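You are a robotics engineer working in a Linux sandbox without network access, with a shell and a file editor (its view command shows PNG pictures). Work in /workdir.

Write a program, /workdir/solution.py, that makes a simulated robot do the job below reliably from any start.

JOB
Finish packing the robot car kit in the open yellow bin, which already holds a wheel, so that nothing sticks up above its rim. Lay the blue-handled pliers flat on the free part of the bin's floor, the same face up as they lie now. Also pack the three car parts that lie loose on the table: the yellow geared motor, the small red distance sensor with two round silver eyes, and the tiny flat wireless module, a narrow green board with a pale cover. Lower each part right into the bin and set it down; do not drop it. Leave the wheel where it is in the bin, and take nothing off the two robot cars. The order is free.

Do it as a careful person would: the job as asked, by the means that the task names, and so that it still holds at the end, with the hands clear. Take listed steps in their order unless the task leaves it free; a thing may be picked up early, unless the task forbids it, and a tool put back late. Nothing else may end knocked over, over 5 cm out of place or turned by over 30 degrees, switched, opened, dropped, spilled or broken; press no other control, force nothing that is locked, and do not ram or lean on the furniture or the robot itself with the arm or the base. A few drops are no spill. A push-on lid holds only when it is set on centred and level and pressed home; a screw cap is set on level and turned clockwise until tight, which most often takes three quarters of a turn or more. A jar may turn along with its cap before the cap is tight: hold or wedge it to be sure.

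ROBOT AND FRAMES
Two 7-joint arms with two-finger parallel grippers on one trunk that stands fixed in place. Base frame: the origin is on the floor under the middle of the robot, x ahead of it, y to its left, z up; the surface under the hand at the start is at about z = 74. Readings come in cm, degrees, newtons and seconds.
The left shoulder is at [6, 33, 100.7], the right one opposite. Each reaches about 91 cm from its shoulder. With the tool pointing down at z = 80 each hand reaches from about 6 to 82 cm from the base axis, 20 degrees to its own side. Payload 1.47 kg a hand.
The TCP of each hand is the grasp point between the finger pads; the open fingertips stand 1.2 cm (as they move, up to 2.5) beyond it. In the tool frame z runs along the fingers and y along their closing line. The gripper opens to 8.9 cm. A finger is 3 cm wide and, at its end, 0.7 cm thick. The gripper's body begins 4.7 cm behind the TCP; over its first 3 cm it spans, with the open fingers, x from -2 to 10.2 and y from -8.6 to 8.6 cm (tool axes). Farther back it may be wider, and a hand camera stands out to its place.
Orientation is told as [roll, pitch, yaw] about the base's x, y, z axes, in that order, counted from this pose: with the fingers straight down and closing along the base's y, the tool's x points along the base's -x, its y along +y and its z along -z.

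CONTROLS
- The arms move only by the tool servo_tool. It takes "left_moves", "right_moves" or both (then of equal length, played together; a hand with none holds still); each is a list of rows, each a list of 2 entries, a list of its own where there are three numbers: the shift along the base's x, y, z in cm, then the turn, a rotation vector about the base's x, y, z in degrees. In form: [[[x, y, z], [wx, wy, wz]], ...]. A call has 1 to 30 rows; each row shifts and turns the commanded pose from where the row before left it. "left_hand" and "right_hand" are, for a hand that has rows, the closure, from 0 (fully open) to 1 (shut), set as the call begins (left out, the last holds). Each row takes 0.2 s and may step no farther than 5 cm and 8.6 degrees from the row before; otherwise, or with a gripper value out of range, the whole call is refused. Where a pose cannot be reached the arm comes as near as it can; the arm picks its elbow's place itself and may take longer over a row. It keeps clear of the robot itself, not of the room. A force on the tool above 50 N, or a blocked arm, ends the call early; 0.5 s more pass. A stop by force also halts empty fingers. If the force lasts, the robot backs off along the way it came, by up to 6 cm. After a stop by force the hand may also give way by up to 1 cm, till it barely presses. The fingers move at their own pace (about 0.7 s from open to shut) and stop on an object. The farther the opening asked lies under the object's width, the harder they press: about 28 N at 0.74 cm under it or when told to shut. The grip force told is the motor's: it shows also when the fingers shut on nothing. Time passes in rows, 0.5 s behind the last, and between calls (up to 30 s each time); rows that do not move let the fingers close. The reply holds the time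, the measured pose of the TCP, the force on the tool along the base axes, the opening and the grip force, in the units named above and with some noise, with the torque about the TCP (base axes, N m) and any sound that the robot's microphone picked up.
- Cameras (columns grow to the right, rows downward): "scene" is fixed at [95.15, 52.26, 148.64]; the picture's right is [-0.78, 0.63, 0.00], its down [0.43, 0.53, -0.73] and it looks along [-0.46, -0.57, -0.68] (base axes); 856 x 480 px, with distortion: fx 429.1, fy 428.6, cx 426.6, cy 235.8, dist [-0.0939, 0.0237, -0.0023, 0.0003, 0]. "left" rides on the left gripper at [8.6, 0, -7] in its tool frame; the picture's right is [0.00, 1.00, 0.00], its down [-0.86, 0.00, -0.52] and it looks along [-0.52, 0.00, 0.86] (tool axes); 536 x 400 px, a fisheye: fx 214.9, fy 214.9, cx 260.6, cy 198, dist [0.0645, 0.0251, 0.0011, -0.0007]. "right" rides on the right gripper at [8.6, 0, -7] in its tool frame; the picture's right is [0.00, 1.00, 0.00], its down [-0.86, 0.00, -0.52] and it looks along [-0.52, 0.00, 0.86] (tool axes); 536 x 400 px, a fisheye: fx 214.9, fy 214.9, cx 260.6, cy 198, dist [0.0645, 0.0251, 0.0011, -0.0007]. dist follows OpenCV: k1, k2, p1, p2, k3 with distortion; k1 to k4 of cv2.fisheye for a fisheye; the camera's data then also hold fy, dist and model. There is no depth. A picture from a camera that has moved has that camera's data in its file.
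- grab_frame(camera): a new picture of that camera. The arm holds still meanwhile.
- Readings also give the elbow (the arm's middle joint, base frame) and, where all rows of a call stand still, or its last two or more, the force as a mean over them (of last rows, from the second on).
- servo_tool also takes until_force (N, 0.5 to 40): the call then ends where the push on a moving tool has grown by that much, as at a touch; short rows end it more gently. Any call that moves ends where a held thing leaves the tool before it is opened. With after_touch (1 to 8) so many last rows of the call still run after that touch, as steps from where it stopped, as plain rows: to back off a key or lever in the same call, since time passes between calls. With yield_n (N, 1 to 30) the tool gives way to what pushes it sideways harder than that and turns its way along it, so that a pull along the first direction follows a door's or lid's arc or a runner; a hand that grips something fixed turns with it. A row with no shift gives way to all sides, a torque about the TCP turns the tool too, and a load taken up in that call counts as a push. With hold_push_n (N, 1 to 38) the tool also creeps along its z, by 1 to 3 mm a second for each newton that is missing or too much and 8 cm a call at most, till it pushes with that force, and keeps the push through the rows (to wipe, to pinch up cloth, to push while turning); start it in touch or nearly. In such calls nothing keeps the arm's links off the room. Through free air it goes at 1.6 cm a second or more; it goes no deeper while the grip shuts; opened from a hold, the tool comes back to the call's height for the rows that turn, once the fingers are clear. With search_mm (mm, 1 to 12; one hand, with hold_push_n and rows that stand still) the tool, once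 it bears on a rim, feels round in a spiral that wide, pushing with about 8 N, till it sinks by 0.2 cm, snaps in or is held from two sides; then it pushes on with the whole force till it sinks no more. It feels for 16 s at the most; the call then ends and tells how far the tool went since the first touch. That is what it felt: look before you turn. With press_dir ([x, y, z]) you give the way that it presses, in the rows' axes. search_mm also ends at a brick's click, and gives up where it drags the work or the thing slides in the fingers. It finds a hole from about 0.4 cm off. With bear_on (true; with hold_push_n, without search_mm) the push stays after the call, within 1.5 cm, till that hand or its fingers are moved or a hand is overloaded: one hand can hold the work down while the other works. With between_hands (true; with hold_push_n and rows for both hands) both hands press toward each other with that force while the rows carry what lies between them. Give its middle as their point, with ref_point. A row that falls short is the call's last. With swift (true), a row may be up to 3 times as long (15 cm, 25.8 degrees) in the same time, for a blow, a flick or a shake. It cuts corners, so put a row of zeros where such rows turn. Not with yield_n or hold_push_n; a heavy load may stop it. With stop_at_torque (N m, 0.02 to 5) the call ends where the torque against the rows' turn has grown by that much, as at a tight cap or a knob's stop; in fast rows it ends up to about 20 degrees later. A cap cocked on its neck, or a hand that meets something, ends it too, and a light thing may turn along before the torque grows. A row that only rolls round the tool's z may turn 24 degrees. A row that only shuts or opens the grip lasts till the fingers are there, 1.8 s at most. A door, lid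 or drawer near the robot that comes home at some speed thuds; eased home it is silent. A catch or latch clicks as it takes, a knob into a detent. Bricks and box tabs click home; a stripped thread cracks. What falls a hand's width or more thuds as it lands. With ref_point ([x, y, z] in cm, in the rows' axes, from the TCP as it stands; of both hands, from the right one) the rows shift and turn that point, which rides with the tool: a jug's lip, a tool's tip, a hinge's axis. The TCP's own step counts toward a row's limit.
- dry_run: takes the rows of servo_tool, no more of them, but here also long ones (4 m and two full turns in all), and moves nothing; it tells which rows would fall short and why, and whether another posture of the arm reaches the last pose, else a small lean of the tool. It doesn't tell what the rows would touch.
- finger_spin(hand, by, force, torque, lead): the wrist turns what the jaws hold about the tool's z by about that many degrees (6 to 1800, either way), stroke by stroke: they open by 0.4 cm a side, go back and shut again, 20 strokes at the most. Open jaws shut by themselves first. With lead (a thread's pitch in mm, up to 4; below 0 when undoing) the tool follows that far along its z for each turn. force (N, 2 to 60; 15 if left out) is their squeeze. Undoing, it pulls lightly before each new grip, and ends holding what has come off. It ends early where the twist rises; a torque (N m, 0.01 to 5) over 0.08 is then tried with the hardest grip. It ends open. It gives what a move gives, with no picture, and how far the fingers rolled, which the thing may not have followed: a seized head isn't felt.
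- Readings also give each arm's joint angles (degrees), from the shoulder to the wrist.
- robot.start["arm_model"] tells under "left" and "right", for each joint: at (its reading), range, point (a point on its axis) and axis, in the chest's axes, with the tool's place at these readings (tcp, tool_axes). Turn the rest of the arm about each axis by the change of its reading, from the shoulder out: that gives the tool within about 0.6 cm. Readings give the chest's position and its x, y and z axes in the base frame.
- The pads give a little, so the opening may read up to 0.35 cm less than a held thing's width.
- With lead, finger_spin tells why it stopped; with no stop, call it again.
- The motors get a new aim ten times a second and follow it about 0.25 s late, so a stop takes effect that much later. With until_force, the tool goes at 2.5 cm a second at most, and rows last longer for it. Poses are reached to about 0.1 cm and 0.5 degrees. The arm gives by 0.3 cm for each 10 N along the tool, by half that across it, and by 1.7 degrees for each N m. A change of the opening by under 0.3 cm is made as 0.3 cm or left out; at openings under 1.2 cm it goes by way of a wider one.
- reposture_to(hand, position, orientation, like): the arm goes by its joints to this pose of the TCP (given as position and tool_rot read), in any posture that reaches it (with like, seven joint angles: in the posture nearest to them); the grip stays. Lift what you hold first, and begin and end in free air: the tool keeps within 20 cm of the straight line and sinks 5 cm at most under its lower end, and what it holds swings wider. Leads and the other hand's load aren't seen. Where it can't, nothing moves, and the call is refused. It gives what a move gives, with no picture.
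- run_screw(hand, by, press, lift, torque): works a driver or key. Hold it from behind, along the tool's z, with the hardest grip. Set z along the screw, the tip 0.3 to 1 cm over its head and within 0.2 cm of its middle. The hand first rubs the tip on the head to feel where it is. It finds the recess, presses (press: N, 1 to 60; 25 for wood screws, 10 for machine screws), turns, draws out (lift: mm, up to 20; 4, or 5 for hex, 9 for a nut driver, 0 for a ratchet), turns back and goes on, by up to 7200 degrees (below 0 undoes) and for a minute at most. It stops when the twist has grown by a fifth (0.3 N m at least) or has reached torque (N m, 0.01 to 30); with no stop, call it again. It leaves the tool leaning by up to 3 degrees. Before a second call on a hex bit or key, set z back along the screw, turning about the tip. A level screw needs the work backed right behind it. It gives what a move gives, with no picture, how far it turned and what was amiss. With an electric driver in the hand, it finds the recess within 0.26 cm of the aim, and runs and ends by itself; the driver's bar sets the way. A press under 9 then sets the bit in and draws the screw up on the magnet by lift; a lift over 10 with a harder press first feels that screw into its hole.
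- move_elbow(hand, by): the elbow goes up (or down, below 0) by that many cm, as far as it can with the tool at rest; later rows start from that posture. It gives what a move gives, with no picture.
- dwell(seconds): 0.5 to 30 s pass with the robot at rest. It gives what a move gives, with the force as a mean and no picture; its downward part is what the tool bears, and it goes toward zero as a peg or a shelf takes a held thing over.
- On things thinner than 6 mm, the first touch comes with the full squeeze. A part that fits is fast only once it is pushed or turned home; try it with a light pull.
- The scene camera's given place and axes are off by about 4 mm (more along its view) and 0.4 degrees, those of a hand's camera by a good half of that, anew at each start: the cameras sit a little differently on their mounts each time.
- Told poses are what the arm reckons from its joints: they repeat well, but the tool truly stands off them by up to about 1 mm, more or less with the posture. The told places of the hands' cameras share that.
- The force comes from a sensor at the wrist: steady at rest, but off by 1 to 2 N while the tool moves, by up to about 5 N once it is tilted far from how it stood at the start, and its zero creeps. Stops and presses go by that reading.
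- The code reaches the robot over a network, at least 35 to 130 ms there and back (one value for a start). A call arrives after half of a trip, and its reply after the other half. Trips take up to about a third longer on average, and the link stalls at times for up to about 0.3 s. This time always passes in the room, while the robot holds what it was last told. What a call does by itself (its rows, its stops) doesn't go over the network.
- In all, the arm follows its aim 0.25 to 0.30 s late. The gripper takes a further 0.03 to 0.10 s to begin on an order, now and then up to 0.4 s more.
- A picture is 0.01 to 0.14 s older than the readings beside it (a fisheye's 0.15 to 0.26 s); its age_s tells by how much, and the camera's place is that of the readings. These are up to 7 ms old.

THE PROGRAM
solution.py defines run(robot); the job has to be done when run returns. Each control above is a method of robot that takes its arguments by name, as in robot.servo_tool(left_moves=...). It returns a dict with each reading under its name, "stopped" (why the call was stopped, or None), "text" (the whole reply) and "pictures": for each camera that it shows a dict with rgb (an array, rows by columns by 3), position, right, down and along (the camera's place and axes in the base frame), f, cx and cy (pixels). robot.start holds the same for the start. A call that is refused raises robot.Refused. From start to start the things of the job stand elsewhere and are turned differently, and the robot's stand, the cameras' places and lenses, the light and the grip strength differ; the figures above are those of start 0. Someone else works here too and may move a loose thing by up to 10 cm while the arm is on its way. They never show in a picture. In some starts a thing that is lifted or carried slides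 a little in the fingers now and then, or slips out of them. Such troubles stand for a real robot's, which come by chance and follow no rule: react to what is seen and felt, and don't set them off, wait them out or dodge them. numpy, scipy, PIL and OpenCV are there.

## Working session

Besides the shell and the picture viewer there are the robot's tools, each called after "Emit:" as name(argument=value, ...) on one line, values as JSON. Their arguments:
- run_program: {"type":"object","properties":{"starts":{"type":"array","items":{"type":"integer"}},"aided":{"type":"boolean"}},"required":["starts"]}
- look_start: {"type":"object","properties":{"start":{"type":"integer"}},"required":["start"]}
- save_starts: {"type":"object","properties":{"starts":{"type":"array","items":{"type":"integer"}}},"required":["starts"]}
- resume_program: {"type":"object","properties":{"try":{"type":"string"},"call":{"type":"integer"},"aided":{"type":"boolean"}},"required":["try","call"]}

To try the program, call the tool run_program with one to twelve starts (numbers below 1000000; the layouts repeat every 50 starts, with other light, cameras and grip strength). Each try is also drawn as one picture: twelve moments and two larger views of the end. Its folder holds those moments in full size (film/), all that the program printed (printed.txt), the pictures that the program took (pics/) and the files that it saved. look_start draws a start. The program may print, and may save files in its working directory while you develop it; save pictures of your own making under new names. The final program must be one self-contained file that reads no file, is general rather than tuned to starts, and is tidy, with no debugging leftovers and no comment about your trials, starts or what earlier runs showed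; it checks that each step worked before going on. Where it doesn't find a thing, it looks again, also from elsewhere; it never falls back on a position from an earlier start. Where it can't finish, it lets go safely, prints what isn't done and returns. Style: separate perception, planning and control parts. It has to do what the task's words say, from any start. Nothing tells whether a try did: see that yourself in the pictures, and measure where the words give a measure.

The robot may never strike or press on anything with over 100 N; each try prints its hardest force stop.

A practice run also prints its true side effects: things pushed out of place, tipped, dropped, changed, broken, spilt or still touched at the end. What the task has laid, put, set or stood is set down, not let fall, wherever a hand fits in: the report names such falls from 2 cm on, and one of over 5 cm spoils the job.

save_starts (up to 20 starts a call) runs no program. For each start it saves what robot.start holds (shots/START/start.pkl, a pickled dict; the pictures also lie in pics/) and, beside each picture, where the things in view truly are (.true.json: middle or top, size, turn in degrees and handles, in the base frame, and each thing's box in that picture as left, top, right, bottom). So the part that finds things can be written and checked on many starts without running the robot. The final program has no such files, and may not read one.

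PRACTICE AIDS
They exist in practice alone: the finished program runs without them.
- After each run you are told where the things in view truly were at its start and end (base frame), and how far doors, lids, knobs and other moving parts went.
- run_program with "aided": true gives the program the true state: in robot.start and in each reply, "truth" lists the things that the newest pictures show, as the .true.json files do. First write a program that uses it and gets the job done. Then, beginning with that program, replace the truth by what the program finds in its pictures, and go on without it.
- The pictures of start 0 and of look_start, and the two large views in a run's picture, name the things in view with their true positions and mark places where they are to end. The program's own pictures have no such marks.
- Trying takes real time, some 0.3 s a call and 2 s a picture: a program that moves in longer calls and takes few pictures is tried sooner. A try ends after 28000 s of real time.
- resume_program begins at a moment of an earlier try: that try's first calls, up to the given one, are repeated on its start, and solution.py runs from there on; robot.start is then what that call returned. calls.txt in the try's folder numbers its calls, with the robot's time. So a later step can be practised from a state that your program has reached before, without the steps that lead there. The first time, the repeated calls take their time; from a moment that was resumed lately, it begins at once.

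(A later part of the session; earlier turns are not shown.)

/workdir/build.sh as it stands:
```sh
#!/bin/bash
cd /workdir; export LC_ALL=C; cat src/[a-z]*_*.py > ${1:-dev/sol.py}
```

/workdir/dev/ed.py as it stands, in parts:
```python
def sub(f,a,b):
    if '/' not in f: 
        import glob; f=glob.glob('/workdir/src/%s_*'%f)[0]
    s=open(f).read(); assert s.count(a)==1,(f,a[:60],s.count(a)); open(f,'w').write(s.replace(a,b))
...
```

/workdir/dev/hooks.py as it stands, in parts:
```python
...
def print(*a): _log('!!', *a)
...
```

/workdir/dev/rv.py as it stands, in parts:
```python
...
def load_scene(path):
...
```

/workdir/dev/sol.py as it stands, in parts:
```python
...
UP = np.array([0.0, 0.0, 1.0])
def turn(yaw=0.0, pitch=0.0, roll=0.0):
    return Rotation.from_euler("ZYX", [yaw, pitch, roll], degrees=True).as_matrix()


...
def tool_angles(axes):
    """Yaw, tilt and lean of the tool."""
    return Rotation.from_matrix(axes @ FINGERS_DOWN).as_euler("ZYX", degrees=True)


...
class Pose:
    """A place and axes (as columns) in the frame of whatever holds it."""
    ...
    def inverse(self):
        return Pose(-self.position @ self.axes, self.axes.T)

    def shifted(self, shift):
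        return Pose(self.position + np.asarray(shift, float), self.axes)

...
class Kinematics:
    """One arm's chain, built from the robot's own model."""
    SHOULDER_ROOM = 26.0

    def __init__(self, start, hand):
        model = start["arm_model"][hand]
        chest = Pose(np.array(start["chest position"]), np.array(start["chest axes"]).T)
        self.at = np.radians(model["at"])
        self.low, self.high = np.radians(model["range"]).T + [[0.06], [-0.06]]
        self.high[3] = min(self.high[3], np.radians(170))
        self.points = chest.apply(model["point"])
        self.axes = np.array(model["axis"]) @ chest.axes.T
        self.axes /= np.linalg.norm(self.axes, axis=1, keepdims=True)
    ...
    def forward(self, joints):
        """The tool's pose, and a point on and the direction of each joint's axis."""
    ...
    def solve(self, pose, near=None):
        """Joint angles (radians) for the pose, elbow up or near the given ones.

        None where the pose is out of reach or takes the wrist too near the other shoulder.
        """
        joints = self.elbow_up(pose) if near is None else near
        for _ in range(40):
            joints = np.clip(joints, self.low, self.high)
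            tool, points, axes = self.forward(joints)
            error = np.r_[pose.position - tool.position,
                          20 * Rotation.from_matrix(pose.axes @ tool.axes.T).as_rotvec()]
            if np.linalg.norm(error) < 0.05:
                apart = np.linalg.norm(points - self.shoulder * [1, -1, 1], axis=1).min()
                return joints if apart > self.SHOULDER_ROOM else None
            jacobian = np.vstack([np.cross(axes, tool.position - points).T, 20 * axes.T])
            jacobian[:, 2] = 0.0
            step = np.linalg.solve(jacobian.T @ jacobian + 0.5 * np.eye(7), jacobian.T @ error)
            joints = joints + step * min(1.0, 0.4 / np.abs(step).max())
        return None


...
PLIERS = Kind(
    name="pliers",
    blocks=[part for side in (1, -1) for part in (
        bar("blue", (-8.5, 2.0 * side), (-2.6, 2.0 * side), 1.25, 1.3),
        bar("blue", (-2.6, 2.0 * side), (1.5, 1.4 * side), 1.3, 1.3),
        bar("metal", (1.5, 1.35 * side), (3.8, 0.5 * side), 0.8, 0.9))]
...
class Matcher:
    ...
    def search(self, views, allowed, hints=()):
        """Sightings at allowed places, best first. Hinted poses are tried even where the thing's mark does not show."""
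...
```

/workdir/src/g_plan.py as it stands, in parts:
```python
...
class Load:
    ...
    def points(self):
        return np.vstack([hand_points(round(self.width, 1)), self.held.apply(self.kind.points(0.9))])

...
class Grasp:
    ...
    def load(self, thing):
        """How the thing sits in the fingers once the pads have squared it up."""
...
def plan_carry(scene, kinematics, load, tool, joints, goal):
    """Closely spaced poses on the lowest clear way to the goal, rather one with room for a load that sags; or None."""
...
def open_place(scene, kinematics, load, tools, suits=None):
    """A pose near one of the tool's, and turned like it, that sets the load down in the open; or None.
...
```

```bash
cd /workdir; for s in 190 197 198 437 401 428; do echo "== $s"; grep "!!\|search\|candid\|plan_rake\|setback\|comb" runs/073_start$s/log.txt | cut -c1-220; done
```

```text
== 190
[182|117] search_edges True #31
[182|117] search #12-31 0.66 [82.23 16.24]
[396|200] plan_rake  at [51.19  1.24]
[429|212] !! RAKE l u-3 tilt 23 Pull [10, 18, 8, 13, 6] from [82.2 16.2] to [64.5 13.1]
[471|267]   setback they push the clutter along in 
[483|271] !! car moved max 1.9 end 1.5
[484|273] !! pliers: they push the clutter along
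[516|291] search #51-53 0.91 [50.82  8.05]
[560|308] !! LAID READY left -1.92 30 10 0.00 [55.26  9.75]
[595|334] search #55-60 0.64 [82.7  16.52]
[692|386] search #71-73 0.93 [55.47  9.71]
[723|401] plan_rake  at [51.66  1.52]
[779|419] !! LAID READY left 1.92 40 40 0.00 [56.72  9.71]
[868|471] search #88-90 0.90 [56.84  9.68]
[897|486] plan_rake  at [51.66  1.52]
[932|498] !! RAKE l u-3 tilt 32 Pull [40, 12, 8, 11, 6] from [82.7 16.5] to [73.5  8.8]
[970|548]   setback they push the clutter along in 
[983|553] !! car moved max 2.3 end 0.9
[984|555] !! pliers: they push the clutter along
[1013|572] search #97-99 0.91 [60.03  9.66]
[1052|589] !! LAID READY left 1.92 40 40 0.00 [59.75  9.76]
[1088|615] search #101-106 0.53 [82.28 16.04]
[1187|667] search #117-119 0.91 [59.98  9.81]
[1218|682] plan_rake  at [51.24  1.04]
[1251|694] !! RAKE l u-3 tilt -23 Pull [35, 12, 8, 11, 6] from [82.3 16. ] to [72.5  9.2]
[1315|796] !! car moved max 0.9 end 0.9
[1343|815] search #126-128 0.84 [74.18  9.18]
[1460|867] search #138-140 0.91 [59.9   9.66]
[1587|919] !! Everything is packed.
== 197
[167|107] candidates #29 ['0.35 [45. 27.]', '0.35 [64. 11.]', '0.34 [ 56. -41.]', '0.34 [ 64. -15.]', '0.34 [ 57. -35.]', '0.33 [61. 17.]']
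[228|129] search_edges False #33
[432|221] candidates #51 ['0.79 [27. 43.]', '0.71 [52.  9.]', '0.67 [62. -1.]', '0.66 [ 51. -15.]', '0.64 [ 52. -42.]', '0.61 [50.  5.]']
[446|227] comb ['0.38', '0.36']
[497|252] comb ['0.60']
[497|252] search_hollows True #57
[497|252] search #12-57 0.60 [87.58 18.4 ]
[682|329] plan_rake  at [51.57  8.34]
[750|347] !! LAID READY left 1.92 55 -10 0.00 [70.2  20.18]
[841|394] search #83-85 0.91 [70.42 20.25]
[872|409] plan_rake  at [51.57  8.34]
[912|421] !! RAKE l u-3 tilt 47 Pull [-10, 12, 8, 12, 6] from [87.6 18.4] to [75.8 20.5]
[979|525] !! car moved max 0.0 end 0.0
[988|529]   setback reposture_to was refused: it found no way there; nothing mov in carry
[1022|547] search #92-94 0.83 [77.75 20.2 ]
[1203|632] search #110-112 0.81 [30.2  -9.63]
[1254|661] !! tight lift 0.57 intr 8.1
[1262|664]   setback the bin is not where it was in stow
[1262|664] !! pliers: the bin is not where it was
[1291|681] search #121-123 0.89 [54.    4.24]
[1419|732] !! Everything is packed.
== 198
[188|127] search_edges True #33
[188|127] search #12-33 0.60 [82.04 24.23]
[327|184] plan_rake  at [50.92  9.24]
[399|203] !! LAID READY left 1.92 55 -5 0.00 [67.29  9.71]
[498|255] search #58-60 0.92 [67.52  9.74]
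[528|270] plan_rake  at [50.92  9.24]
[570|282] !! RAKE l u-3 tilt 46 Pull [-5, 12, 8, 13, 6] from [82.  24.2] to [70.1 25.3]
[643|393] !! car moved max 0.0 end 0.0
[677|412] search #67-69 0.85 [71.31 24.42]
[790|466] search #79-81 0.91 [ 35.91 -18.85]
[867|498]   setback stopped in row 14 (right hand): the force on the tool change in pinch
[870|500] !! geared motor: stopped in row 14 (right hand): the force on the tool changed by as much as was asked; the commanded pose now lies on the row's line, as far along as the tool got
[883|511] search #86-88 0.75 [41.64 -9.29]
[1010|563] !! Everything is packed.
== 437
[187|112] candidates #30 ['0.52 [43. 30.]', '0.39 [48. 19.]', '0.39 [54.  9.]', '0.38 [ 52. -31.]', '0.35 [ 52. -25.]', '0.34 [49. -9.]']
[278|158] search_edges True #39
[278|158] search #12-39 0.61 [84.97  3.92]
[399|204] plan_rake  at [53.99  8.88]
[463|222] !! LAID READY right 2.0 55 -10 0.00 [61.23 23.3 ]
[550|264] search #60-62 0.91 [61.38 23.38]
[584|279] plan_rake  at [53.99  8.88]
[626|292] !! RAKE r u-5 tilt 45 Pull [-10, 15, 8, 16, 6] from [85.   3.9] to [70.2  6.5]
[676|360]   setback they push the clutter along in 
[692|365] !! car moved max 1.4 end 0.7
[693|367] !! pliers: they push the clutter along
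[693|367] !! no way up in carry 1.77
[693|367] !! no way up in carry 1.77
[693|367] !! no way up in carry 1.77
[693|367] !! no way up in carry 1.77
[693|367] !! no way up in carry 1.77
[693|367] !! no way up in carry 1.77
[693|367] !! no way up in carry 1.77
[693|367] !! no way up in carry 1.77
[693|367] !! no way up in carry 1.77
[693|367] !! no way up in carry 1.77
[693|367] !! no way up in carry 1.77
[693|367] !! no way up in carry 1.77
[719|377]   setback the tool did not get to its pose in search
[720|378]   setback the tool did not get to its pose in search
[722|379]   setback the tool did not get to its pose in search
[723|380]   setback the tool did not get to its pose in search
[725|381]   setback the tool did not get to its pose in search
[727|382]   setback the tool did not get to its pose in search
[731|383]   setback the tool did not get to its pose in search
[737|384]   setback the tool did not get to its pose in search
[739|385]   setback the tool did not get to its pose in search
[741|386]   setback the tool did not get to its pose in search
[742|387]   setback the tool did not get to its pose in search
[744|388]   setback the tool did not get to its pose in search
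[745|389]   setback the tool did not get to its pose in search
[747|390]   setback the tool did not get to its pose in search
[749|391]   setback the tool did not get to its pose in search
[750|392]   setback the tool did not get to its pose in search
[752|393]   setback the tool did not get to its pose in search
[753|394]   setback the tool did not get to its pose in search
[755|395]   setback the tool did not get to its pose in search
[756|396]   setback the tool did not get to its pose in search
[758|397]   setback the tool did not get to its pose in search
[760|398]   setback the tool did not get to its pose in search_edges
[762|399]   setback the tool did not get to its pose in search_edges
[764|400]   setback the tool did not get to its pose in search_edges
[766|401]   setback the tool did not get to its pose in search_edges
[768|402]   setback the tool did not get to its pose in search_edges
[770|403]   setback the tool did not get to its pose in search_edges
[770|403] candidates #68 []
[770|403] search_edges False #68
[770|403]   setback it is not to be seen in search
[770|403] !! wireless module: it is not to be seen
[772|404]   setback the tool did not get to its pose in search
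[774|405]   setback the tool did not get to its pose in search
[776|406]   setback the tool did not get to its pose in search
[777|407]   setback the tool did not get to its pose in search
[779|408]   setback the tool did not get to its pose in search
[780|409]   setback the tool did not get to its pose in search
[784|410]   setback the tool did not get to its pose in search
[790|411]   setback the tool did not get to its pose in search
[792|412]   setback the tool did not get to its pose in search
[793|413]   setback the tool did not get to its pose in search
[795|414]   setback the tool did not get to its pose in search
[796|415]   setback the tool did not get to its pose in search
[798|416]   setback the tool did not get to its pose in search
[799|417]   setback the tool did not get to its pose in search
[801|418]   setback the tool did not get to its pose in search
[802|419]   setback the tool did not get to its pose in search
[804|420]   setback the tool did not get to its pose in search
[805|421]   setback the tool did not get to its pose in search
[807|422]   setback the tool did not get to its pose in search
[808|423]   setback the tool did not get to its pose in search
[810|424]   setback the tool did not get to its pose in search
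[812|425]   setback the tool did not get to its pose in search_edges
[814|426]   setback the tool did not get to its pose in search_edges
[816|427]   setback the tool did not get to its pose in search_edges
[818|428]   setback the tool did not get to its pose in search_edges
[820|429]   setback the tool did not get to its pose in search_edges
[822|430]   setback the tool did not get to its pose in search_edges
[822|430] candidates #68 []
[822|430] search_edges False #68
[822|430]   setback it is not to be seen in search
[822|430] !! pliers: it is not to be seen
[840|431]   setback the tool did not get to its pose in close_in
[840|431] !! geared motor: the tool did not get to its pose
[854|432]   setback the tool did not get to its pose in close_in
[854|432] !! geared motor: the tool did not get to its pose
[869|433]   setback the tool did not get to its pose in close_in
[869|433] !! geared motor: the tool did not get to its pose
[886|434]   setback the tool did not get to its pose in close_in
[886|434] !! geared motor: the tool did not get to its pose
[903|435]   setback the tool did not get to its pose in close_in
[903|435] !! geared motor: the tool did not get to its pose
[919|436]   setback the tool did not get to its pose in close_in
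[919|436] !! geared motor: the tool did not get to its pose
[929|437]   setback the tool did not get to its pose in close_in
[929|437] !! distance sensor: the tool did not get to its pose
[941|438]   setback the tool did not get to its pose in close_in
[941|438] !! distance sensor: the tool did not get to its pose
[959|439]   setback the tool did not get to its pose in plan
[960|440]   setback the tool did not get to its pose in plan
[962|441]   setback the tool did not get to its pose in plan
[964|442]   setback the tool did not get to its pose in plan
[965|443]   setback the tool did not get to its pose in plan
[967|444]   setback the tool did not get to its pose in plan
[998|445]   setback the tool did not get to its pose in close_in
[998|445] !! distance sensor: the tool did not get to its pose
[1014|446]   setback the tool did not get to its pose in plan
[1016|447]   setback the tool did not get to its pose in plan
[1018|448]   setback the tool did not get to its pose in plan
[1019|449]   setback the tool did not get to its pose in plan
[1021|450]   setback the tool did not get to its pose in plan
[1022|451]   setback the tool did not get to its pose in plan
[1052|452]   setback the tool did not get to its pose in close_in
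[1052|452] !! distance sensor: the tool did not get to its pose
[1068|453]   setback the tool did not get to its pose in plan
[1069|454]   setback the tool did not get to its pose in plan
[1071|455]   setback the tool did not get to its pose in plan
[1072|456]   setback the tool did not get to its pose in plan
[1074|457]   setback the tool did not get to its pose in plan
[1076|458]   setback the tool did not get to its pose in plan
[1107|459]   setback the tool did not get to its pose in close_in
[1107|459] !! distance sensor: the tool did not get to its pose
[1124|460]   setback the tool did not get to its pose in plan
[1126|461]   setback the tool did not get to its pose in plan
[1127|462]   setback the tool did not get to its pose in plan
[1129|463]   setback the tool did not get to its pose in plan
[1130|464]   setback the tool did not get to its pose in plan
[1132|465]   setback the tool did not get to its pose in plan
[1163|466]   setback the tool did not get to its pose in close_in
[1163|466] !! distance sensor: the tool did not get to its pose
[1165|467]   setback the tool did not get to its pose in 
[1165|467] !! The right hand did not get clear: the tool did not get to its pose
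[1165|467] !! Not done: wireless module, pliers, geared motor, distance sensor
== 401
[285|125] plan_rake  at [48.71 -0.24]
[317|137] !! RAKE l u-3 tilt 13 Pull [5, 18, 8, 11, 6] from [79.8 14.8] to [61.9 13.2]
[404|258] !! car moved max 0.0 end 0.0
[446|280] search #32-34 0.84 [67.59 13.03]
[530|314] search #38-40 0.92 [49.2   9.73]
[657|366] !! Everything is packed.
== 428
[267|119] plan_rake  at [50.08 -0.97]
[300|131] !! RAKE l u-3 tilt 3 Pull [0, 18, 8, 11, 6] from [81.2 14. ] to [63.2 14. ]
[373|252] !! car moved max 0.1 end 0.1
[444|306] search #31-42 0.64 [81.31 13.5 ]
[537|356] search #53-55 0.91 [54.   12.56]
[567|371] plan_rake  at [50.16 -1.5 ]
[621|389] !! LAID READY left 1.92 -20 20 0.00 [59.73 12.75]
[727|446] search #71-73 0.92 [59.83 12.77]
[757|461] plan_rake  at [50.16 -1.5 ]
[783|473] !! RAKE l u-3 tilt -13 Pull [20, 15, 8, 9, 6] from [81.3 13.5] to [67.2  8.4]
[849|577] !! car moved max 0.1 end 0.1
[879|596] search #80-82 0.82 [68.76  9.42]
[961|630] search #86-88 0.91 [58.5  12.58]
[1091|682] !! Everything is packed.
```

```bash
cd /workdir; grep -v "no way up in carry" runs/073_start437/log.txt | awk -F'[][|]' '$2>=580 && $2<=730' | cut -c1-260; sed -n 360,385p runs/073_start437/calls.txt | cut -c1-250; ls runs/073_start437 | tr '\n' ' ' | cut -c1-1500
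```

```text
[584|279] look_level [54.  9.] 3 #65
[584|279] plan_rake  at [53.99  8.88]
[613|286] close_in #66 0.91 
[626|292] pinch w 1.40 held [2.   1.97 6.13]
[626|292] !! RAKE r u-5 tilt 45 Pull [-10, 15, 8, 16, 6] from [85.   3.9] to [70.2  6.5]
[632|293] carry w 1.40 q [ 53.  47.  -3.  86. -64.  49.  99.] elbow z 117
[633|295]   held #67 w 1.40 
[633|295] measure_load 
[676|360]   setback they push the clutter along in 
[692|364] pushes [0.  0.  0.  0.  0.  0.  0.  0.  0.  0.  0.  0.  0.  0.  0.  0.  0.  0.  0.  0.  0.  0.  0.  0.  0.  0.  0.  0.  0.  0.4 0.8 1.4]
[692|365] !! car moved max 1.4 end 0.7
[693|367]   held #68 w 1.36 
[693|367] !! pliers: they push the clutter along
[706|371] carry w 1.36 q [ 81.  24.   1. 125. -85.  53. 131.] elbow z 125
[714|374] lower True early -0.02 at [-3.14 19.75  2.85] [-150.   54.   17.] F [ 0.4 -0.3  1. ] w 1.36
[716|376] put_on_table 
[716|376] let_go 
[719|377]   setback the tool did not get to its pose in search
[720|378]   setback the tool did not get to its pose in search
[722|379]   setback the tool did not get to its pose in search
[723|380]   setback the tool did not get to its pose in search
[725|381]   setback the tool did not get to its pose in search
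[727|382]   setback the tool did not get to its pose in search
360 676.4 s grab_frame
361 683.3 s servo_tool
362 690.0 s servo_tool
363 691.1 s servo_tool
364 692.0 s servo_tool
365 692.1 s grab_frame
366 693.3 s dwell
367 693.4 s grab_frame
368 699.2 s servo_tool
369 701.1 s reposture_to
370 703.8 s servo_tool
371 706.0 s servo_tool
372 707.9 s servo_tool
373 712.2 s servo_tool
374 713.6 s dwell
375 714.9 s servo_tool
376 716.4 s servo_tool
377 718.7 s servo_tool
378 720.2 s servo_tool
379 721.8 s servo_tool
380 723.4 s servo_tool
381 725.0 s servo_tool
382 726.6 s servo_tool
383 731.1 s servo_tool
384 736.9 s servo_tool
385 739.2 s servo_tool
calls.txt film film.png log.txt pics printed.txt rake204.gz rake279.gz scene360.gz scene377.gz scene378.gz scene379.gz scene380.gz scene381.gz scene382.gz scene383.gz scene384.gz scene385.gz scene386.gz scene387.gz scene388.gz scene389.gz scene390.gz scene391.gz scene392.gz scene393.gz scene394.gz scene395.gz scene396.gz scene397.gz scene398.gz scene399.gz scene400.gz scene401.gz scene402.gz scene403.gz scene404.gz scene405.gz scene406.gz scene407.gz scene408.gz scene409.gz scene410.gz scene411.gz scene412.gz scene413.gz scene414.gz scene415.gz scene416.gz scene417.gz scene418.gz scene419.gz scene420.gz scene421.gz scene422.gz scene423.gz scene424.gz scene425.gz scene426.gz scene427.gz scene428.gz scene429.gz scene430.gz scene431.gz scene432.gz scene433.gz scene434.gz scene435.gz scene436.gz scene437.gz scene438.gz scene439.gz scene440.gz scene441.gz scene442.gz scene443.gz scene444.gz scene445.gz scene446.gz scene447.gz scene448.gz scene449.gz scene450.gz scene451.gz scene452.gz scene453.gz scene454.gz scene455.gz scene456.gz scene457.gz scene458.gz scene459.gz scene460.gz scene461.gz scene462.gz scene463.gz scene464.gz scene465.gz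 scene466.gz scene467.gz solution.py v000.pkl v001.pkl v002.pkl v003.pkl v004.pkl v005.pkl v006.pkl v007.pkl v008.pkl v009.pkl v010.pkl v011.pkl v012.pkl v013.pkl v014.pkl v015.pkl v016.pkl v017.pkl v018.pkl v019.pkl v020.pkl v021.pkl v022.pkl v023.pkl v024.pkl v025.pkl v026.pkl v027.pkl v028.pkl v029.pkl v030.pkl v031.pkl v032.pkl v033.pkl v034.pk
```

View /workdir/runs/073_start437/film.png

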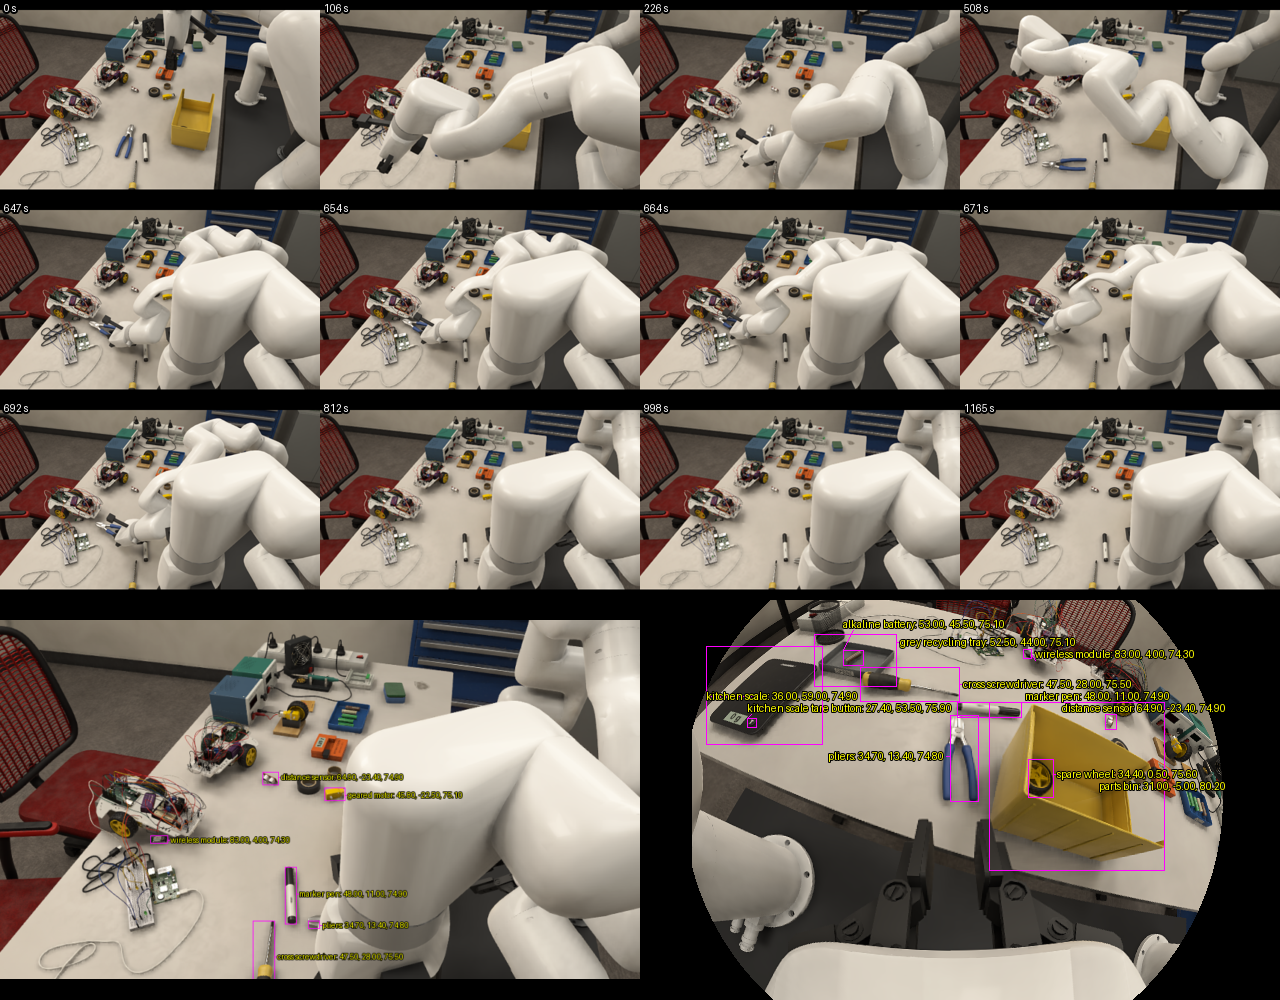

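```bash
cd /workdir/dev; cat rk.py | head -70; python3 - <<'E'
import gzip,pickle
for n in (377,378,383,384,431):
    d=pickle.load(gzip.open('../runs/073_start437/scene%d.gz'%n)); print(n,d['readings']['text'][:900]); print()
E
```

```text
from rv import *
import sys
_,K,_,_,_=load_scene('061_start47/scene159.gz')
def scene(name):
    d=pickle.load(open('rk/%s.pkl'%name,'rb')); sc=Scene(Pose(*d['bin']),d['wheel']); c=sc.clutter
    c.solid=np.unpackbits(d['solid'])[:c.solid.size].reshape(c.solid.shape).astype(bool); c.table=d['table']
    sc.loose={KN[k]:Sighting(KN[k],Pose(*v),1) for k,v in d['loose'].items()}; return sc
from scipy.spatial import cKDTree
LOOP=cKDTree(np.vstack([polyline([(47,.5,4),(46.2,.3,2.9),(45.8,-.1,2.3),(46.4,-.8,1.85),(47.3,-1.5,2.1),(48.2,-1.7,2.9),(48.8,-1.2,3.6)],.05),polyline([(49,-.2,3.8),(49.6,-.4,3.1),(50.5,-1,3.05),(51.3,-1.2,3.8)],.05)]))
pl=Pose(np.array([45.35,5.1,3.25]),turn(0,-16))
PARTS={'nose':[Block('',pl@Pose(np.array([8,0,3.]),np.eye(3)),np.array([8,4.1,3])),Block('',pl@Pose(np.array([11,0,3.]),np.eye(3)),np.array([8.5,5.2,3]))],
 'caster':[block('',(47.3,50.7),(4.45,6.15),(-1,3)),block('',(46.9,50.2),(3.8,6.9),(2.55,4))],'stand':[block('',(59.5,66),(-.5,10.3),(-1,8))]}
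def truth(sc,pts):
    p=pts-sc.bin_pose.position
    r={k:min(b.distance(p).min() for b in v) for k,v in PARTS.items()}; r['loop']=LOOP.query(p)[0].min()-0.12
    return r
def judge(sc,s,roll=0):
    pts=np.vstack([q.apply(PLIERS.points(0.3)) for q in through(s.pliers_poses(roll)[:1]+s.pliers_poses(roll),0.5)])-[0,0,0.1]
    r=truth(sc,pts); m=truth(sc,np.vstack([q.apply(MODULE.points(0.3)) for q in s.track]))['caster']
    return ' '.join('%s %.1f'%(k,v) for k,v in dict(r,mod=m).items() if v<0.3) or 'free'
def desc(s): return '%s %s'%(type(s).__name__,[v for v in vars(s).values() if isinstance(v,(int,float))])
NAMES='058_start301 058_start307 058_start315 058_start321 058_start326 058_start328 058_start329 057_start137 057_start337 060_start47 063_start47 061_start48 063_start48 061_start40 063_start40'.split()
if __name__=='__main__':
  for name in sys.argv[1:] or NAMES:
    sc=scene(name); m=sc.loose[MODULE]; t=time.time()
    print(name,(m.pose.position-sc.bin_pose.position)[:2])
    rs=rated_strokes(sc,m,[]); seen=[]
    for c,s in rs:
        if any(s.same_way(o) for o in seen): continue
        seen.append(s); print('    %.1f %s: %s'%(c,desc(s),judge(sc,s)))
        if len(seen)>=3: break
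    pick,s=plan_rake(sc,m,K,[],[])
    if pick:
        ld=pick.grasp.load(sc.loose[PLIERS].pose); hp=np.vstack([q.apply(hand_points(1.4)) for q in s.tool_poses(ld)])
        print('  => %s u%.0f/%d tilt %d %s: %s | hand %.1f  %.0fs'%(pick.hand,pick.grasp.site.point[0],np.sign(pick.grasp.site.point[1]),pick.grasp.tilt,desc(s),judge(sc,s,s.ROLL*ld.site.free_side[1]),min(truth(sc,hp).values()),time.time()-t),flush=True)
    else: print('  => none')
377 t: 718.7
left_position: [28.04, 44.97, 109.98]
left_tool_rot: [-0.1, -0.1, 119.8]
left_force: [0.3, 0.0, -0.2]
left_ft_torque: [-0.01, 0.04, 0.01]
left_grip_width: 1.49
left_grip_force: 0.1
left_joint angles: [-27.9, -43.8, -0.3, 131.4, -0.3, 92.2, -88.3]
left_elbow: [-8.59, 25.31, 125.51]
right_position: [13.38, 12.49, 93.34]
right_tool_rot: [17.2, 54.1, -150.0]
right_force: [0.3, -0.2, 0.5]
right_ft_torque: [0.0, 0.09, 0.08]
right_grip_width: 2.39
right_grip_force: 0.0
right_joint angles: [90.1, 5.7, 14.3, 128.2, -62.2, 71.4, 118.6]
right_elbow: [4.71, -25.02, 129.4]
right hand out of reach, approached as far as the arm can: row 5 (row 5: the arm would meet the robot's body; short by 1.8 cm and 0.0 degrees)
right joints allow a turn about the tool's z of: [50.0, -20.0]
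chest position: [0.01, -0.01, 100.7]
chest axes: [[1.0, 0.0, 0.0], [0.0, 1.0, 0.0], [0.0, 0.0, 1.0]]

378 t: 720.2
left_position: [28.04, 44.97, 109.98]
left_tool_rot: [-0.1, -0.1, 119.8]
left_force: [0.6, 0.2, 0.2]
left_ft_torque: [-0.04, 0.09, 0.01]
left_grip_width: 1.49
left_grip_force: 0.1
left_joint angles: [-27.9, -43.8, -0.3, 131.4, -0.3, 92.2, -88.3]
left_elbow: [-8.59, 25.31, 125.51]
right_position: [13.41, 12.49, 93.32]
right_tool_rot: [17.3, 54.1, -150.0]
right_force: [0.2, -0.1, 0.5]
right_ft_torque: [0.0, 0.09, 0.08]
right_grip_width: 2.39
right_grip_force: 0.1
right_joint angles: [90.1, 5.7, 14.2, 128.2, -62.2, 71.4, 118.7]
right_elbow: [4.7, -25.01, 129.29]
right hand out of reach, approached as far as the arm can: row 1 (row 1: the arm would meet the robot's body; short by 3.0 cm and 0.0 degrees)
right joints allow a turn about the tool's z of: [50.0, -20.0]
chest position: [0.01, -0.01, 100.7]
chest axes: [[1.0, 0.0, 0.0], [0.0, 1.0, 0.0], [0.0, 0.0, 1.0]]

383 t: 731.1
left_position: [28.04, 44.97, 109.98]
left_tool_rot: [-0.1, -0.1, 119.8]
left_force: [0.3, -0.1, 0.0]
left_ft_torque: [0.0, 0.05, 0.01]
left_grip_width: 1.49
left_grip_force: 0.0
left_joint angles: [-27.9, -43.8, -0.3, 131.4, -0.3, 92.2, -88.3]
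left_elbow: [-8.59, 25.31, 125.51]
right_position: [13.41, 12.49, 93.32]
right_tool_rot: [17.3, 54.1, -150.0]
right_force: [0.4, -0.2, 0.5]
right_ft_torque: [0.0, 0.11, 0.08]
right_grip_width: 2.39
right_grip_force: 0.0
right_joint angles: [90.1, 5.7, 14.2, 128.2, -62.2, 71.4, 118.7]
right_elbow: [4.7, -25.01, 129.29]
right hand out of reach, approached as far as the arm can: row 1 (row 1: the arm would meet the robot's body; short by 3.0 cm and 0.0 degrees)
right joints allow a turn about the tool's z of: [50.0, -20.0]
chest position: [0.01, -0.01, 100.7]
chest axes: [[1.0, 0.0, 0.0], [0.0, 1.0, 0.0], [0.0, 0.0, 1.0]]

384 t: 736.9
left_position: [28.04, 44.97, 109.98]
left_tool_rot: [-0.1, -0.1, 119.8]
left_force: [0.5, 0.1, -0.1]
left_ft_torque: [-0.02, 0.08, 0.01]
left_grip_width: 1.49
left_grip_force: 0.1
left_joint angles: [-27.9, -43.8, -0.3, 131.4, -0.3, 92.2, -88.3]
left_elbow: [-8.59, 25.31, 125.51]
right_position: [13.41, 12.49, 93.32]
right_tool_rot: [17.3, 54.1, -150.0]
right_force: [0.4, -0.2, 0.5]
right_ft_torque: [0.0, 0.11, 0.08]
right_grip_width: 2.39
right_grip_force: 0.2
right_joint angles: [90.1, 5.7, 14.2, 128.2, -62.2, 71.4, 118.7]
right_elbow: [4.7, -25.01, 129.29]
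right hand out of reach, approached as far as the arm can: row 1 (row 1: the arm would meet the robot's body; short by 3.0 cm and 0.0 degrees)
right joints allow a turn about the tool's z of: [50.0, -20.0]
chest position: [0.01, -0.01, 100.7]
chest axes: [[1.0, 0.0, 0.0], [0.0, 1.0, 0.0], [0.0, 0.0, 1.0]]

431 t: 839.8
left_position: [28.04, 44.97, 109.98]
left_tool_rot: [-0.1, -0.1, 119.8]
left_force: [0.3, 0.1, -0.1]
left_ft_torque: [-0.02, 0.05, 0.02]
left_grip_width: 1.49
left_grip_force: 0.1
left_joint angles: [-27.9, -43.8, -0.3, 131.4, -0.3, 92.2, -88.3]
left_elbow: [-8.59, 25.31, 125.51]
right_position: [13.41, 12.49, 93.32]
right_tool_rot: [17.2, 54.1, -150.0]
right_force: [0.6, -0.1, 0.6]
right_ft_torque: [0.0, 0.14, 0.08]
right_grip_width: 2.39
right_grip_force: 0.1
right_joint angles: [90.1, 5.7, 14.2, 128.2, -62.2, 71.4, 118.7]
right_elbow: [4.7, -25.01, 129.29]
right hand out of reach, approached as far as the arm can: row 1 (row 1: the arm would meet the robot's body; short by 3.0 cm and 0.0 degrees)
right joints allow a turn about the tool's z of: [50.0, -20.0]
chest position: [0.01, -0.01, 100.7]
chest axes: [[1.0, 0.0, 0.0], [0.0, 1.0, 0.0], [0.0, 0.0, 1.0]]
```

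```bash
cd /workdir/dev; cat rv.py | head -40; python3 - <<'E'
from rv import *
import gzip,pickle
d=pickle.load(gzip.open('../runs/073_start437/scene378.gz'))
for h in ('left','right'):
    k=Kinematics(d['start'],h); q=np.radians(d['readings'][h+'_joint angles']); t,p,a=k.forward(q); print(h,t.position); print(p)
E
grep -h "RAKE\|pushes" ../runs/073_start190/log.txt ../runs/073_start428/log.txt ../runs/071_start140/log.txt | cut -c1-400
```

```text
import sys; sys.path.insert(0,'/workdir/dev'); sys.path.insert(0,'/workdir')
import numpy as np, cv2, glob, pickle, time
from cam import tile
import sol
from sol import *
np.set_printoptions(precision=2, suppress=True, linewidth=170)
class Run:
    def __init__(s,name):
        s.dir=sorted(glob.glob('/workdir/runs/%s*'%name))[0]; s.files=sorted(glob.glob(s.dir+'/v*.pkl')); s.C={}
        P=[]
        for f in s.files[:14]:
            p=pickle.load(open(f,'rb'))
            if p['stage']=='survey': P.append(p)
        for h in('left','right'):
            Q=[p for p in P if p['hand']==h]
            s.C[h]=Camera(Q[0],Pose(*Q[0]['tool'])); s.C[h].calibrate(Q)
            if hasattr(s.C[h],'balance'): s.C[h].balance([(p,Pose(*p['tool']),p['w']) for p in Q])
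    def raw(s,i): return pickle.load(open(s.files[i],'rb'))
    def view(s,i):
        p=s.raw(i); v=View(s.C[p['hand']],p,Pose(*p['tool']),p['w']); v.rgb=p['rgb']; v.w=p['w']; v.stage=p['stage']
        v.truth={t['name']:t for t in p['truth'] or []}; return v
    def stages(s): return [(i,s.raw(i)['stage']) for i in range(len(s.files))]
def bgr(v): return np.ascontiguousarray(v.rgb[...,::-1])
def dots(im,v,pts,col=(255,0,255),z=1):
    for q in v.pixels(pts): cv2.circle(im,tuple((q*z).round().astype(int)),0,col,-1)
    return im
def save(ims,cols=2,name='a'):
    while len(ims)%cols: ims.append(ims[0]*0)
    cv2.imwrite('/workdir/pics/%s.png'%name,np.vstack([np.hstack(ims[i:i+cols]) for i in range(0,len(ims),cols)]))
from data import truepose, show
def parts(M,v,pose,on_table=True):
    g=M.outline((pose.position-v.pose.position)@pose.axes); out=[]
    for n,p in g.items():
        c=sample(v.layers,v.pixels(pose.apply(p)))
        out.append('%s %s bare %.2f fit %.2f'%(n,np.median(c[:,:3],0),np.maximum(c[:,3]-1,0).mean(),likeness(n if n not in('rim','halo') else 'pale',c).mean()))
    return '\n   '.join(out)
KN={k.name:k for k in KINDS}
def carried(R,i,v):
    l=R.raw(i)['load']; return l and Sighting(KN[l['kind']],v.tool@Pose(*l['held']),1)
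def truebin(v):
left [ 28.07  44.96 110.  ]
[[  6.02  32.99 100.7 ]
 [  6.02  32.99 100.7 ]
 [-11.91  23.5  121.85]
 [ -8.57  25.31 125.48]
 [ 21.31  41.3  134.65]
 [ 21.31  41.3  134.65]
 [ 28.03  44.91 124.98]]
right [13.42 12.5  93.36]
[[  6.   -33.01 100.7 ]
 [  6.   -33.01 100.7 ]
 [  6.   -30.1  129.86]
 [  4.7  -25.04 129.35]
 [ -3.12   4.03 111.28]
 [ -3.12   4.03 111.28]
 [  1.16  10.55 101.74]]
[429|212] !! RAKE l u-3 tilt 23 Pull [10, 18, 8, 13, 6] from [82.2 16.2] to [64.5 13.1]
[483|270] pushes [0.  0.  0.  0.  0.  0.  0.  0.  0.  0.  0.  0.  0.  0.  0.  0.  0.  0.  0.  0.  0.  0.1 0.6 1.2 1.9]
[932|498] !! RAKE l u-3 tilt 32 Pull [40, 12, 8, 11, 6] from [82.7 16.5] to [73.5  8.8]
[983|552] pushes [1.5 1.5 1.5 1.5 1.5 1.5 1.5 1.5 1.5 1.5 1.5 1.5 1.5 1.5 1.5 1.5 1.5 1.5 0.8 0.8 1.3 1.6 2.3]
[1251|694] !! RAKE l u-3 tilt -23 Pull [35, 12, 8, 11, 6] from [82.3 16. ] to [72.5  9.2]
[1315|795] pushes [0.9 0.9 0.9 0.9 0.9 0.9 0.9 0.9 0.9 0.9 0.9 0.9 0.9 0.9 0.9 0.9 0.9 0.9 0.9 0.9 0.9 0.9 0.9 0.9 0.9 0.9 0.9 0.9 0.9 0.9 0.9 0.9 0.9 0.9 0.9 0.9 0.9 0.9 0.9 0.9 0.9 0.9
[300|131] !! RAKE l u-3 tilt 3 Pull [0, 18, 8, 11, 6] from [81.2 14. ] to [63.2 14. ]
[373|251] pushes [0.  0.  0.  0.  0.  0.  0.  0.  0.  0.  0.  0.  0.  0.  0.  0.  0.  0.  0.  0.  0.  0.  0.  0.  0.1 0.1 0.1 0.1 0.1 0.1 0.1 0.1 0.1 0.1 0.1 0.1 0.1 0.1 0.1 0.1 0.1 0.1
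[783|473] !! RAKE l u-3 tilt -13 Pull [20, 15, 8, 9, 6] from [81.3 13.5] to [67.2  8.4]
[849|576] pushes [0.1 0.1 0.1 0.1 0.1 0.1 0.1 0.1 0.1 0.1 0.1 0.1 0.1 0.1 0.1 0.1 0.1 0.1 0.1 0.1 0.1 0.1 0.1 0.1 0.1 0.1 0.1 0.1 0.1 0.1 0.1 0.1 0.1 0.1 0.1 0.1 0.1 0.1 0.1 0.1 0.1 0.1
[432|217] !! RAKE l u-3 tilt -22 Pull [25, 15, 8, 11, 6] from [82.  16.1] to [68.4  9.7]
[511|327] pushes [0. 0. 0. 0. 0. 0. 0. 0. 0. 0. 0. 0. 0. 0. 0. 0. 0. 0. 0. 0. 0. 0. 0. 0. 0. 0. 0. 0. 0. 0. 0. 0. 0. 0. 0. 0. 0. 0. 0. 0. 0. 0. 0. 0. 0. 0. 0. 0. 0. 0. 0. 0.]
[876|526] !! RAKE l u-3 tilt -22 Pull [50, 18, 8, 10, 6] from [81.8 16.2] to [70.3  2.4]
[960|642] pushes [0. 0. 0. 0. 0. 0. 0. 0. 0. 0. 0. 0. 0. 0. 0. 0. 0. 0. 0. 0. 0. 0. 0. 0. 0. 0. 0. 0. 0. 0. 0. 0. 0. 0. 0. 0. 0. 0. 0. 0. 0. 0. 0. 0. 0. 0. 0. 0. 0. 0. 0. 0. 0. 0. 0.]
[1180|762] !! RAKE l u-3 tilt 3 Pull [0, 15, 8, 10, 6] from [80.  13.9] to [65.  13.9]
[1258|871] pushes [0. 0. 0. 0. 0. 0. 0. 0. 0. 0. 0. 0. 0. 0. 0. 0. 0. 0. 0. 0. 0. 0. 0. 0. 0. 0. 0. 0. 0. 0. 0. 0. 0. 0. 0. 0. 0. 0. 0. 0. 0. 0. 0. 0. 0. 0. 0. 0. 0. 0. 0.]
[1502|995] !! RAKE l u-3 tilt -3 Pull [20, 12, 8, 7, 6] from [78.7 14. ] to [67.5  9.9]
[1570|1087] pushes [0. 0. 0. 0. 0. 0. 0. 0. 0. 0. 0. 0. 0. 0. 0. 0. 0. 0. 0. 0. 0. 0. 0. 0. 0. 0. 0. 0. 0. 0. 0. 0. 0. 0. 0. 0. 0. 0. 0. 0. 0. 0.]
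[1812|1212] !! RAKE l u-3 tilt -13 Sweep [30, 15, -1, 5.2, 60, 6, 6] from [78. 14.] to [63.5 17.6]
[1872|1292] pushes [0. 0. 0. 0. 0. 0. 0. 0. 0. 0. 0. 0. 0. 0. 0. 0. 0. 0. 0. 0. 0. 0. 0. 0. 0. 0. 0. 0. 0. 0. 0. 0. 0. 0. 0. 0. 0.]
```

```bash
cd /workdir/dev; cat ed.py; sed -n 40,80p rv.py; python3 - <<'E'
from ed import *
sub('b','''    SHOULDER_ROOM = 26.0
''','''    SHOULDER_ROOM = 26.0
    TRUNK_ROOM = 16.0
''')
sub('b','''        None where the pose is out of reach or takes the wrist too near the other shoulder.
''','''        None where the pose is out of reach or takes the wrist too near the trunk or the other shoulder.
''')
sub('b','''                apart = np.linalg.norm(points - self.shoulder * [1, -1, 1], axis=1).min()
                return joints if apart > self.SHOULDER_ROOM else None
''','''                from_trunk = np.linalg.norm(points[4:, :2], axis=1).min()
                from_shoulder = np.linalg.norm(points - self.shoulder * [1, -1, 1], axis=1).min()
                return joints if from_trunk > self.TRUNK_ROOM and from_shoulder > self.SHOULDER_ROOM else None
''')
E
cd ..; ./build.sh; cd dev; python3 - <<'E'
from rv import *
import gzip,re
# how near the trunk axis did the wrist come in earlier pictures / dumps?
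_,K,_,_,_=load_scene('061_start47/scene159.gz')
out=[]
for f in glob.glob('/workdir/runs/07[013]*/log.txt')+glob.glob('/workdir/runs/05*/log.txt'):
    for l in open(f):
        m=re.search(r'carry w \S+ q \[(.*?)\]',l)
        if m:
            q=np.radians([float(x) for x in m.group(1).split()])
            r=max(np.linalg.norm(K[h].forward(q)[1][4:,:2],axis=1).min() if K[h].forward(q)[0].position[0]>20 else 0 for h in K)
            r2=min(np.linalg.norm(K[h].forward(q)[1][4:,:2],axis=1).min() for h in K)
            out.append((round(r2,1),f.split('/')[-2]))
print(len(out),sorted(out)[:15])
E
```

```text
def sub(f,a,b):
    if '/' not in f: 
        import glob; f=glob.glob('/workdir/src/%s_*'%f)[0]
    s=open(f).read(); assert s.count(a)==1,(f,a[:60],s.count(a)); open(f,'w').write(s.replace(a,b))
def between(f,a,b,new):
    """replace from a (inclusive) up to b (exclusive)"""
    if '/' not in f: 
        import glob; f=glob.glob('/workdir/src/%s_*'%f)[0]
    s=open(f).read(); assert s.count(a)==1,(f,a[:60],s.count(a)); i=s.index(a); j=len(s) if b is None else s.index(b,i+1)
    open(f,'w').write(s[:i]+new+s[j:])
def truebin(v):
    t=v.truth['parts bin']; return flat_pose(*t['centre'][:2],t['yaw']) if 'centre' in t else flat_pose(*t['top'][:2],t['yaw'])
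import gzip
def load_scene(path):
    d=pickle.load(gzip.open(glob.glob('/workdir/runs/'+path)[0],'rb'))
    sc=Scene(Pose(*d['bin']),d['wheel']); c=sc.clutter
    c.solid=np.unpackbits(d['solid'])[:c.solid.size].reshape(c.solid.shape).astype(bool); c.table=d['table']
    sc.loose={KN[k]:Sighting(KN[k],Pose(*v),1) for k,v in d['loose'].items()}
    sc.packed={KN[k]:Pose(*v) for k,v in d['packed'].items()}
    K={h:Kinematics(d['start'],h) for h in('left','right')}
    r=d['readings']
    tools={h:Pose(np.array(r[h+'_position']),tool_axes(*r[h+'_tool_rot'][::-1])) for h in K}
    joints={h:np.radians(r[h+'_joint angles']) for h in K}
    loads={h:Load(KN[l[0]],KN[l[0]].sites[l[1]],Pose(*l[2]),l[3],l[4]) for h,l in d['loads'].items()}
    return sc,K,tools,joints,loads
class FakeTeam: pass
def rebuild(name,last=None,kinds=(MODULE,),poses=None):
    R=Run(name); S=R.stages(); sv=[R.view(i) for i,s in S if s=='survey']
    sc=Scout(FakeTeam()); b=find_bin(sv); sc.scene=Scene(b,find_wheel(sv,b))
    for k in KINDS: sc.note(sc.sightings(k,sv),k.sure)
    for k,p in (poses or {}).items(): sc.scene.loose[k]=Sighting(k,p,1)
    for v in sv: sc.map(v)
    for k in KINDS:
        if k not in kinds and k is not SENSOR: sc.scene.loose.pop(k,None)
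    for i,s in S:
        if s in('plan','search') and (last is None or i<=last): sc.map(R.view(i))
    return sc.scene,R
315 [(np.float64(6.7), '073_start197'), (np.float64(14.0), '073_start437'), (np.float64(18.2), '073_start198'), (np.float64(21.1), '056_start287'), (np.float64(21.1), '057_start337'), (np.float64(21.6), '057_start237'), (np.float64(24.3), '056_start287'), (np.float64(24.3), '057_start137'), (np.float64(24.4), '051_start287'), (np.float64(24.4), '057_start287'), (np.float64(24.5), '057_start337'), (np.float64(24.5), '070_start98'), (np.float64(24.5), '071_start148'), (np.float64(24.6), '071_start98'), (np.float64(24.6), '071_start98')]
```

```bash
cd /workdir/dev; grep -A12 "car moved" ../runs/073_start197/log.txt | cut -c1-200; grep -A8 "car moved" ../runs/073_start198/log.txt | cut -c1-200; cat > lg.py <<'E'
from rv import *
for name,pl in (('073_start437/scene360.gz','073_start437/rake279.gz'),('073_start197/scene529.gz','073_start197/rake409.gz')):
    sc,K,tools,joints,loads=load_scene(name); h,load=list(loads.items())[0]
    before=load_scene(pl)[0].loose[PLIERS].pose
    tool=before@load.held.inverse()
    for swings in ((0,),(0,30,-30,60,-60)):
        t=time.time()
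        p=open_place(sc,K[h],load,[Pose(tool.position,turn(s)@tool.axes) for s in swings])
        if p is None: print(name,swings,None); continue
        q=K[h].solve(p)
        c=plan_carry(sc,K[h],load,tools[h],joints[h],p.shifted(UP*4))
        print(name,h,swings,'from',before.position,(p@load.held).position,tool_angles(p.axes),'wrist',K[h].forward(q)[1][4],'carry',c and len(c),'%.1fs'%(time.time()-t))
E
python3 lg.py
```

```text
[979|525] !! car moved max 0.0 end 0.0
[980|527]   held #91 w 1.39 
[988|529]   setback reposture_to was refused: it found no way there; nothing mov in carry
[997|531] carry w 1.39 q [-17. -65. 110. 147.  18.   9.  92.] elbow z 111
[1005|534] lower True early -0.08 at [-10.01 -17.69   2.83] [-169.   55.   17.] F [-0.2  0.2 -0.3] w 1.39
[1008|536] put_on_table 
[1008|536] let_go 
[1022|547] search #92-94 0.83 [77.75 20.2 ]
[1122|595] plan wirele left site [-1.15  0.    1.6 ] flip -1 skew 30 tilt -30 lean 0 play 1.0 strain 4.46 cost 6.22 lvl 0.4 -> [ 0.75 -7.  ] [-120.  -20.   20.]
[1141|601] close_in #107 0.81 
[1155|607] pinch w 1.59 held [0.28 0.   2.97]
[1160|608] carry w 1.59 q [ 22. -18.  18. 150.  44.  30.  69.] elbow z 130
[1162|610]   held #108 w 1.59 
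[643|393] !! car moved max 0.0 end 0.0
[644|395]   held #66 w 1.39 
[652|396] carry w 1.39 q [  56.   26.   20.  125. -103.   53.  153.] elbow z 125
[660|399] lower True early -0.04 at [  1.25 -31.12   2.84] [-176.   55.   17.] F [-0.2 -0.4  0.4] w 1.39
[663|401] put_on_table 
[663|401] let_go 
[677|412] search #67-69 0.85 [71.31 24.42]
[714|430] plan wirele left site [-1.15  0.    1.6 ] flip 1 skew 0 tilt 30 lean 0 play 1.0 strain 1.75 cost 2.73 lvl 0.4 -> [ 2.5  -6.75] [150.  30.  15.]
[730|435] close_in #76 0.88 
073_start437/scene360.gz right (0,) from [61.38 23.38 74.8 ] [61.25 21.75 75.3 ] [-152.21   53.64   16.68] wrist [37.85 13.76 94.14] carry None 2.2s
073_start437/scene360.gz right (0, 30, -30, 60, -60) from [61.38 23.38 74.8 ] [35.75 23.25 75.3 ] [-122.21   53.64   16.68] wrist [18.96  7.86 96.38] carry None 1.8s
073_start197/scene529.gz left (0,) from [70.42 20.25 74.8 ] [ 35.75 -24.75  75.36] [176.42  54.8   16.57] wrist [ 18.55 -10.73  95.62] carry None 1.8s
073_start197/scene529.gz left (0, 30, -30, 60, -60) from [70.42 20.25 74.8 ] [65.75 14.25 75.36] [146.42  54.8   16.57] wrist [50.84 29.76 95.68] carry 22 0.6s
```

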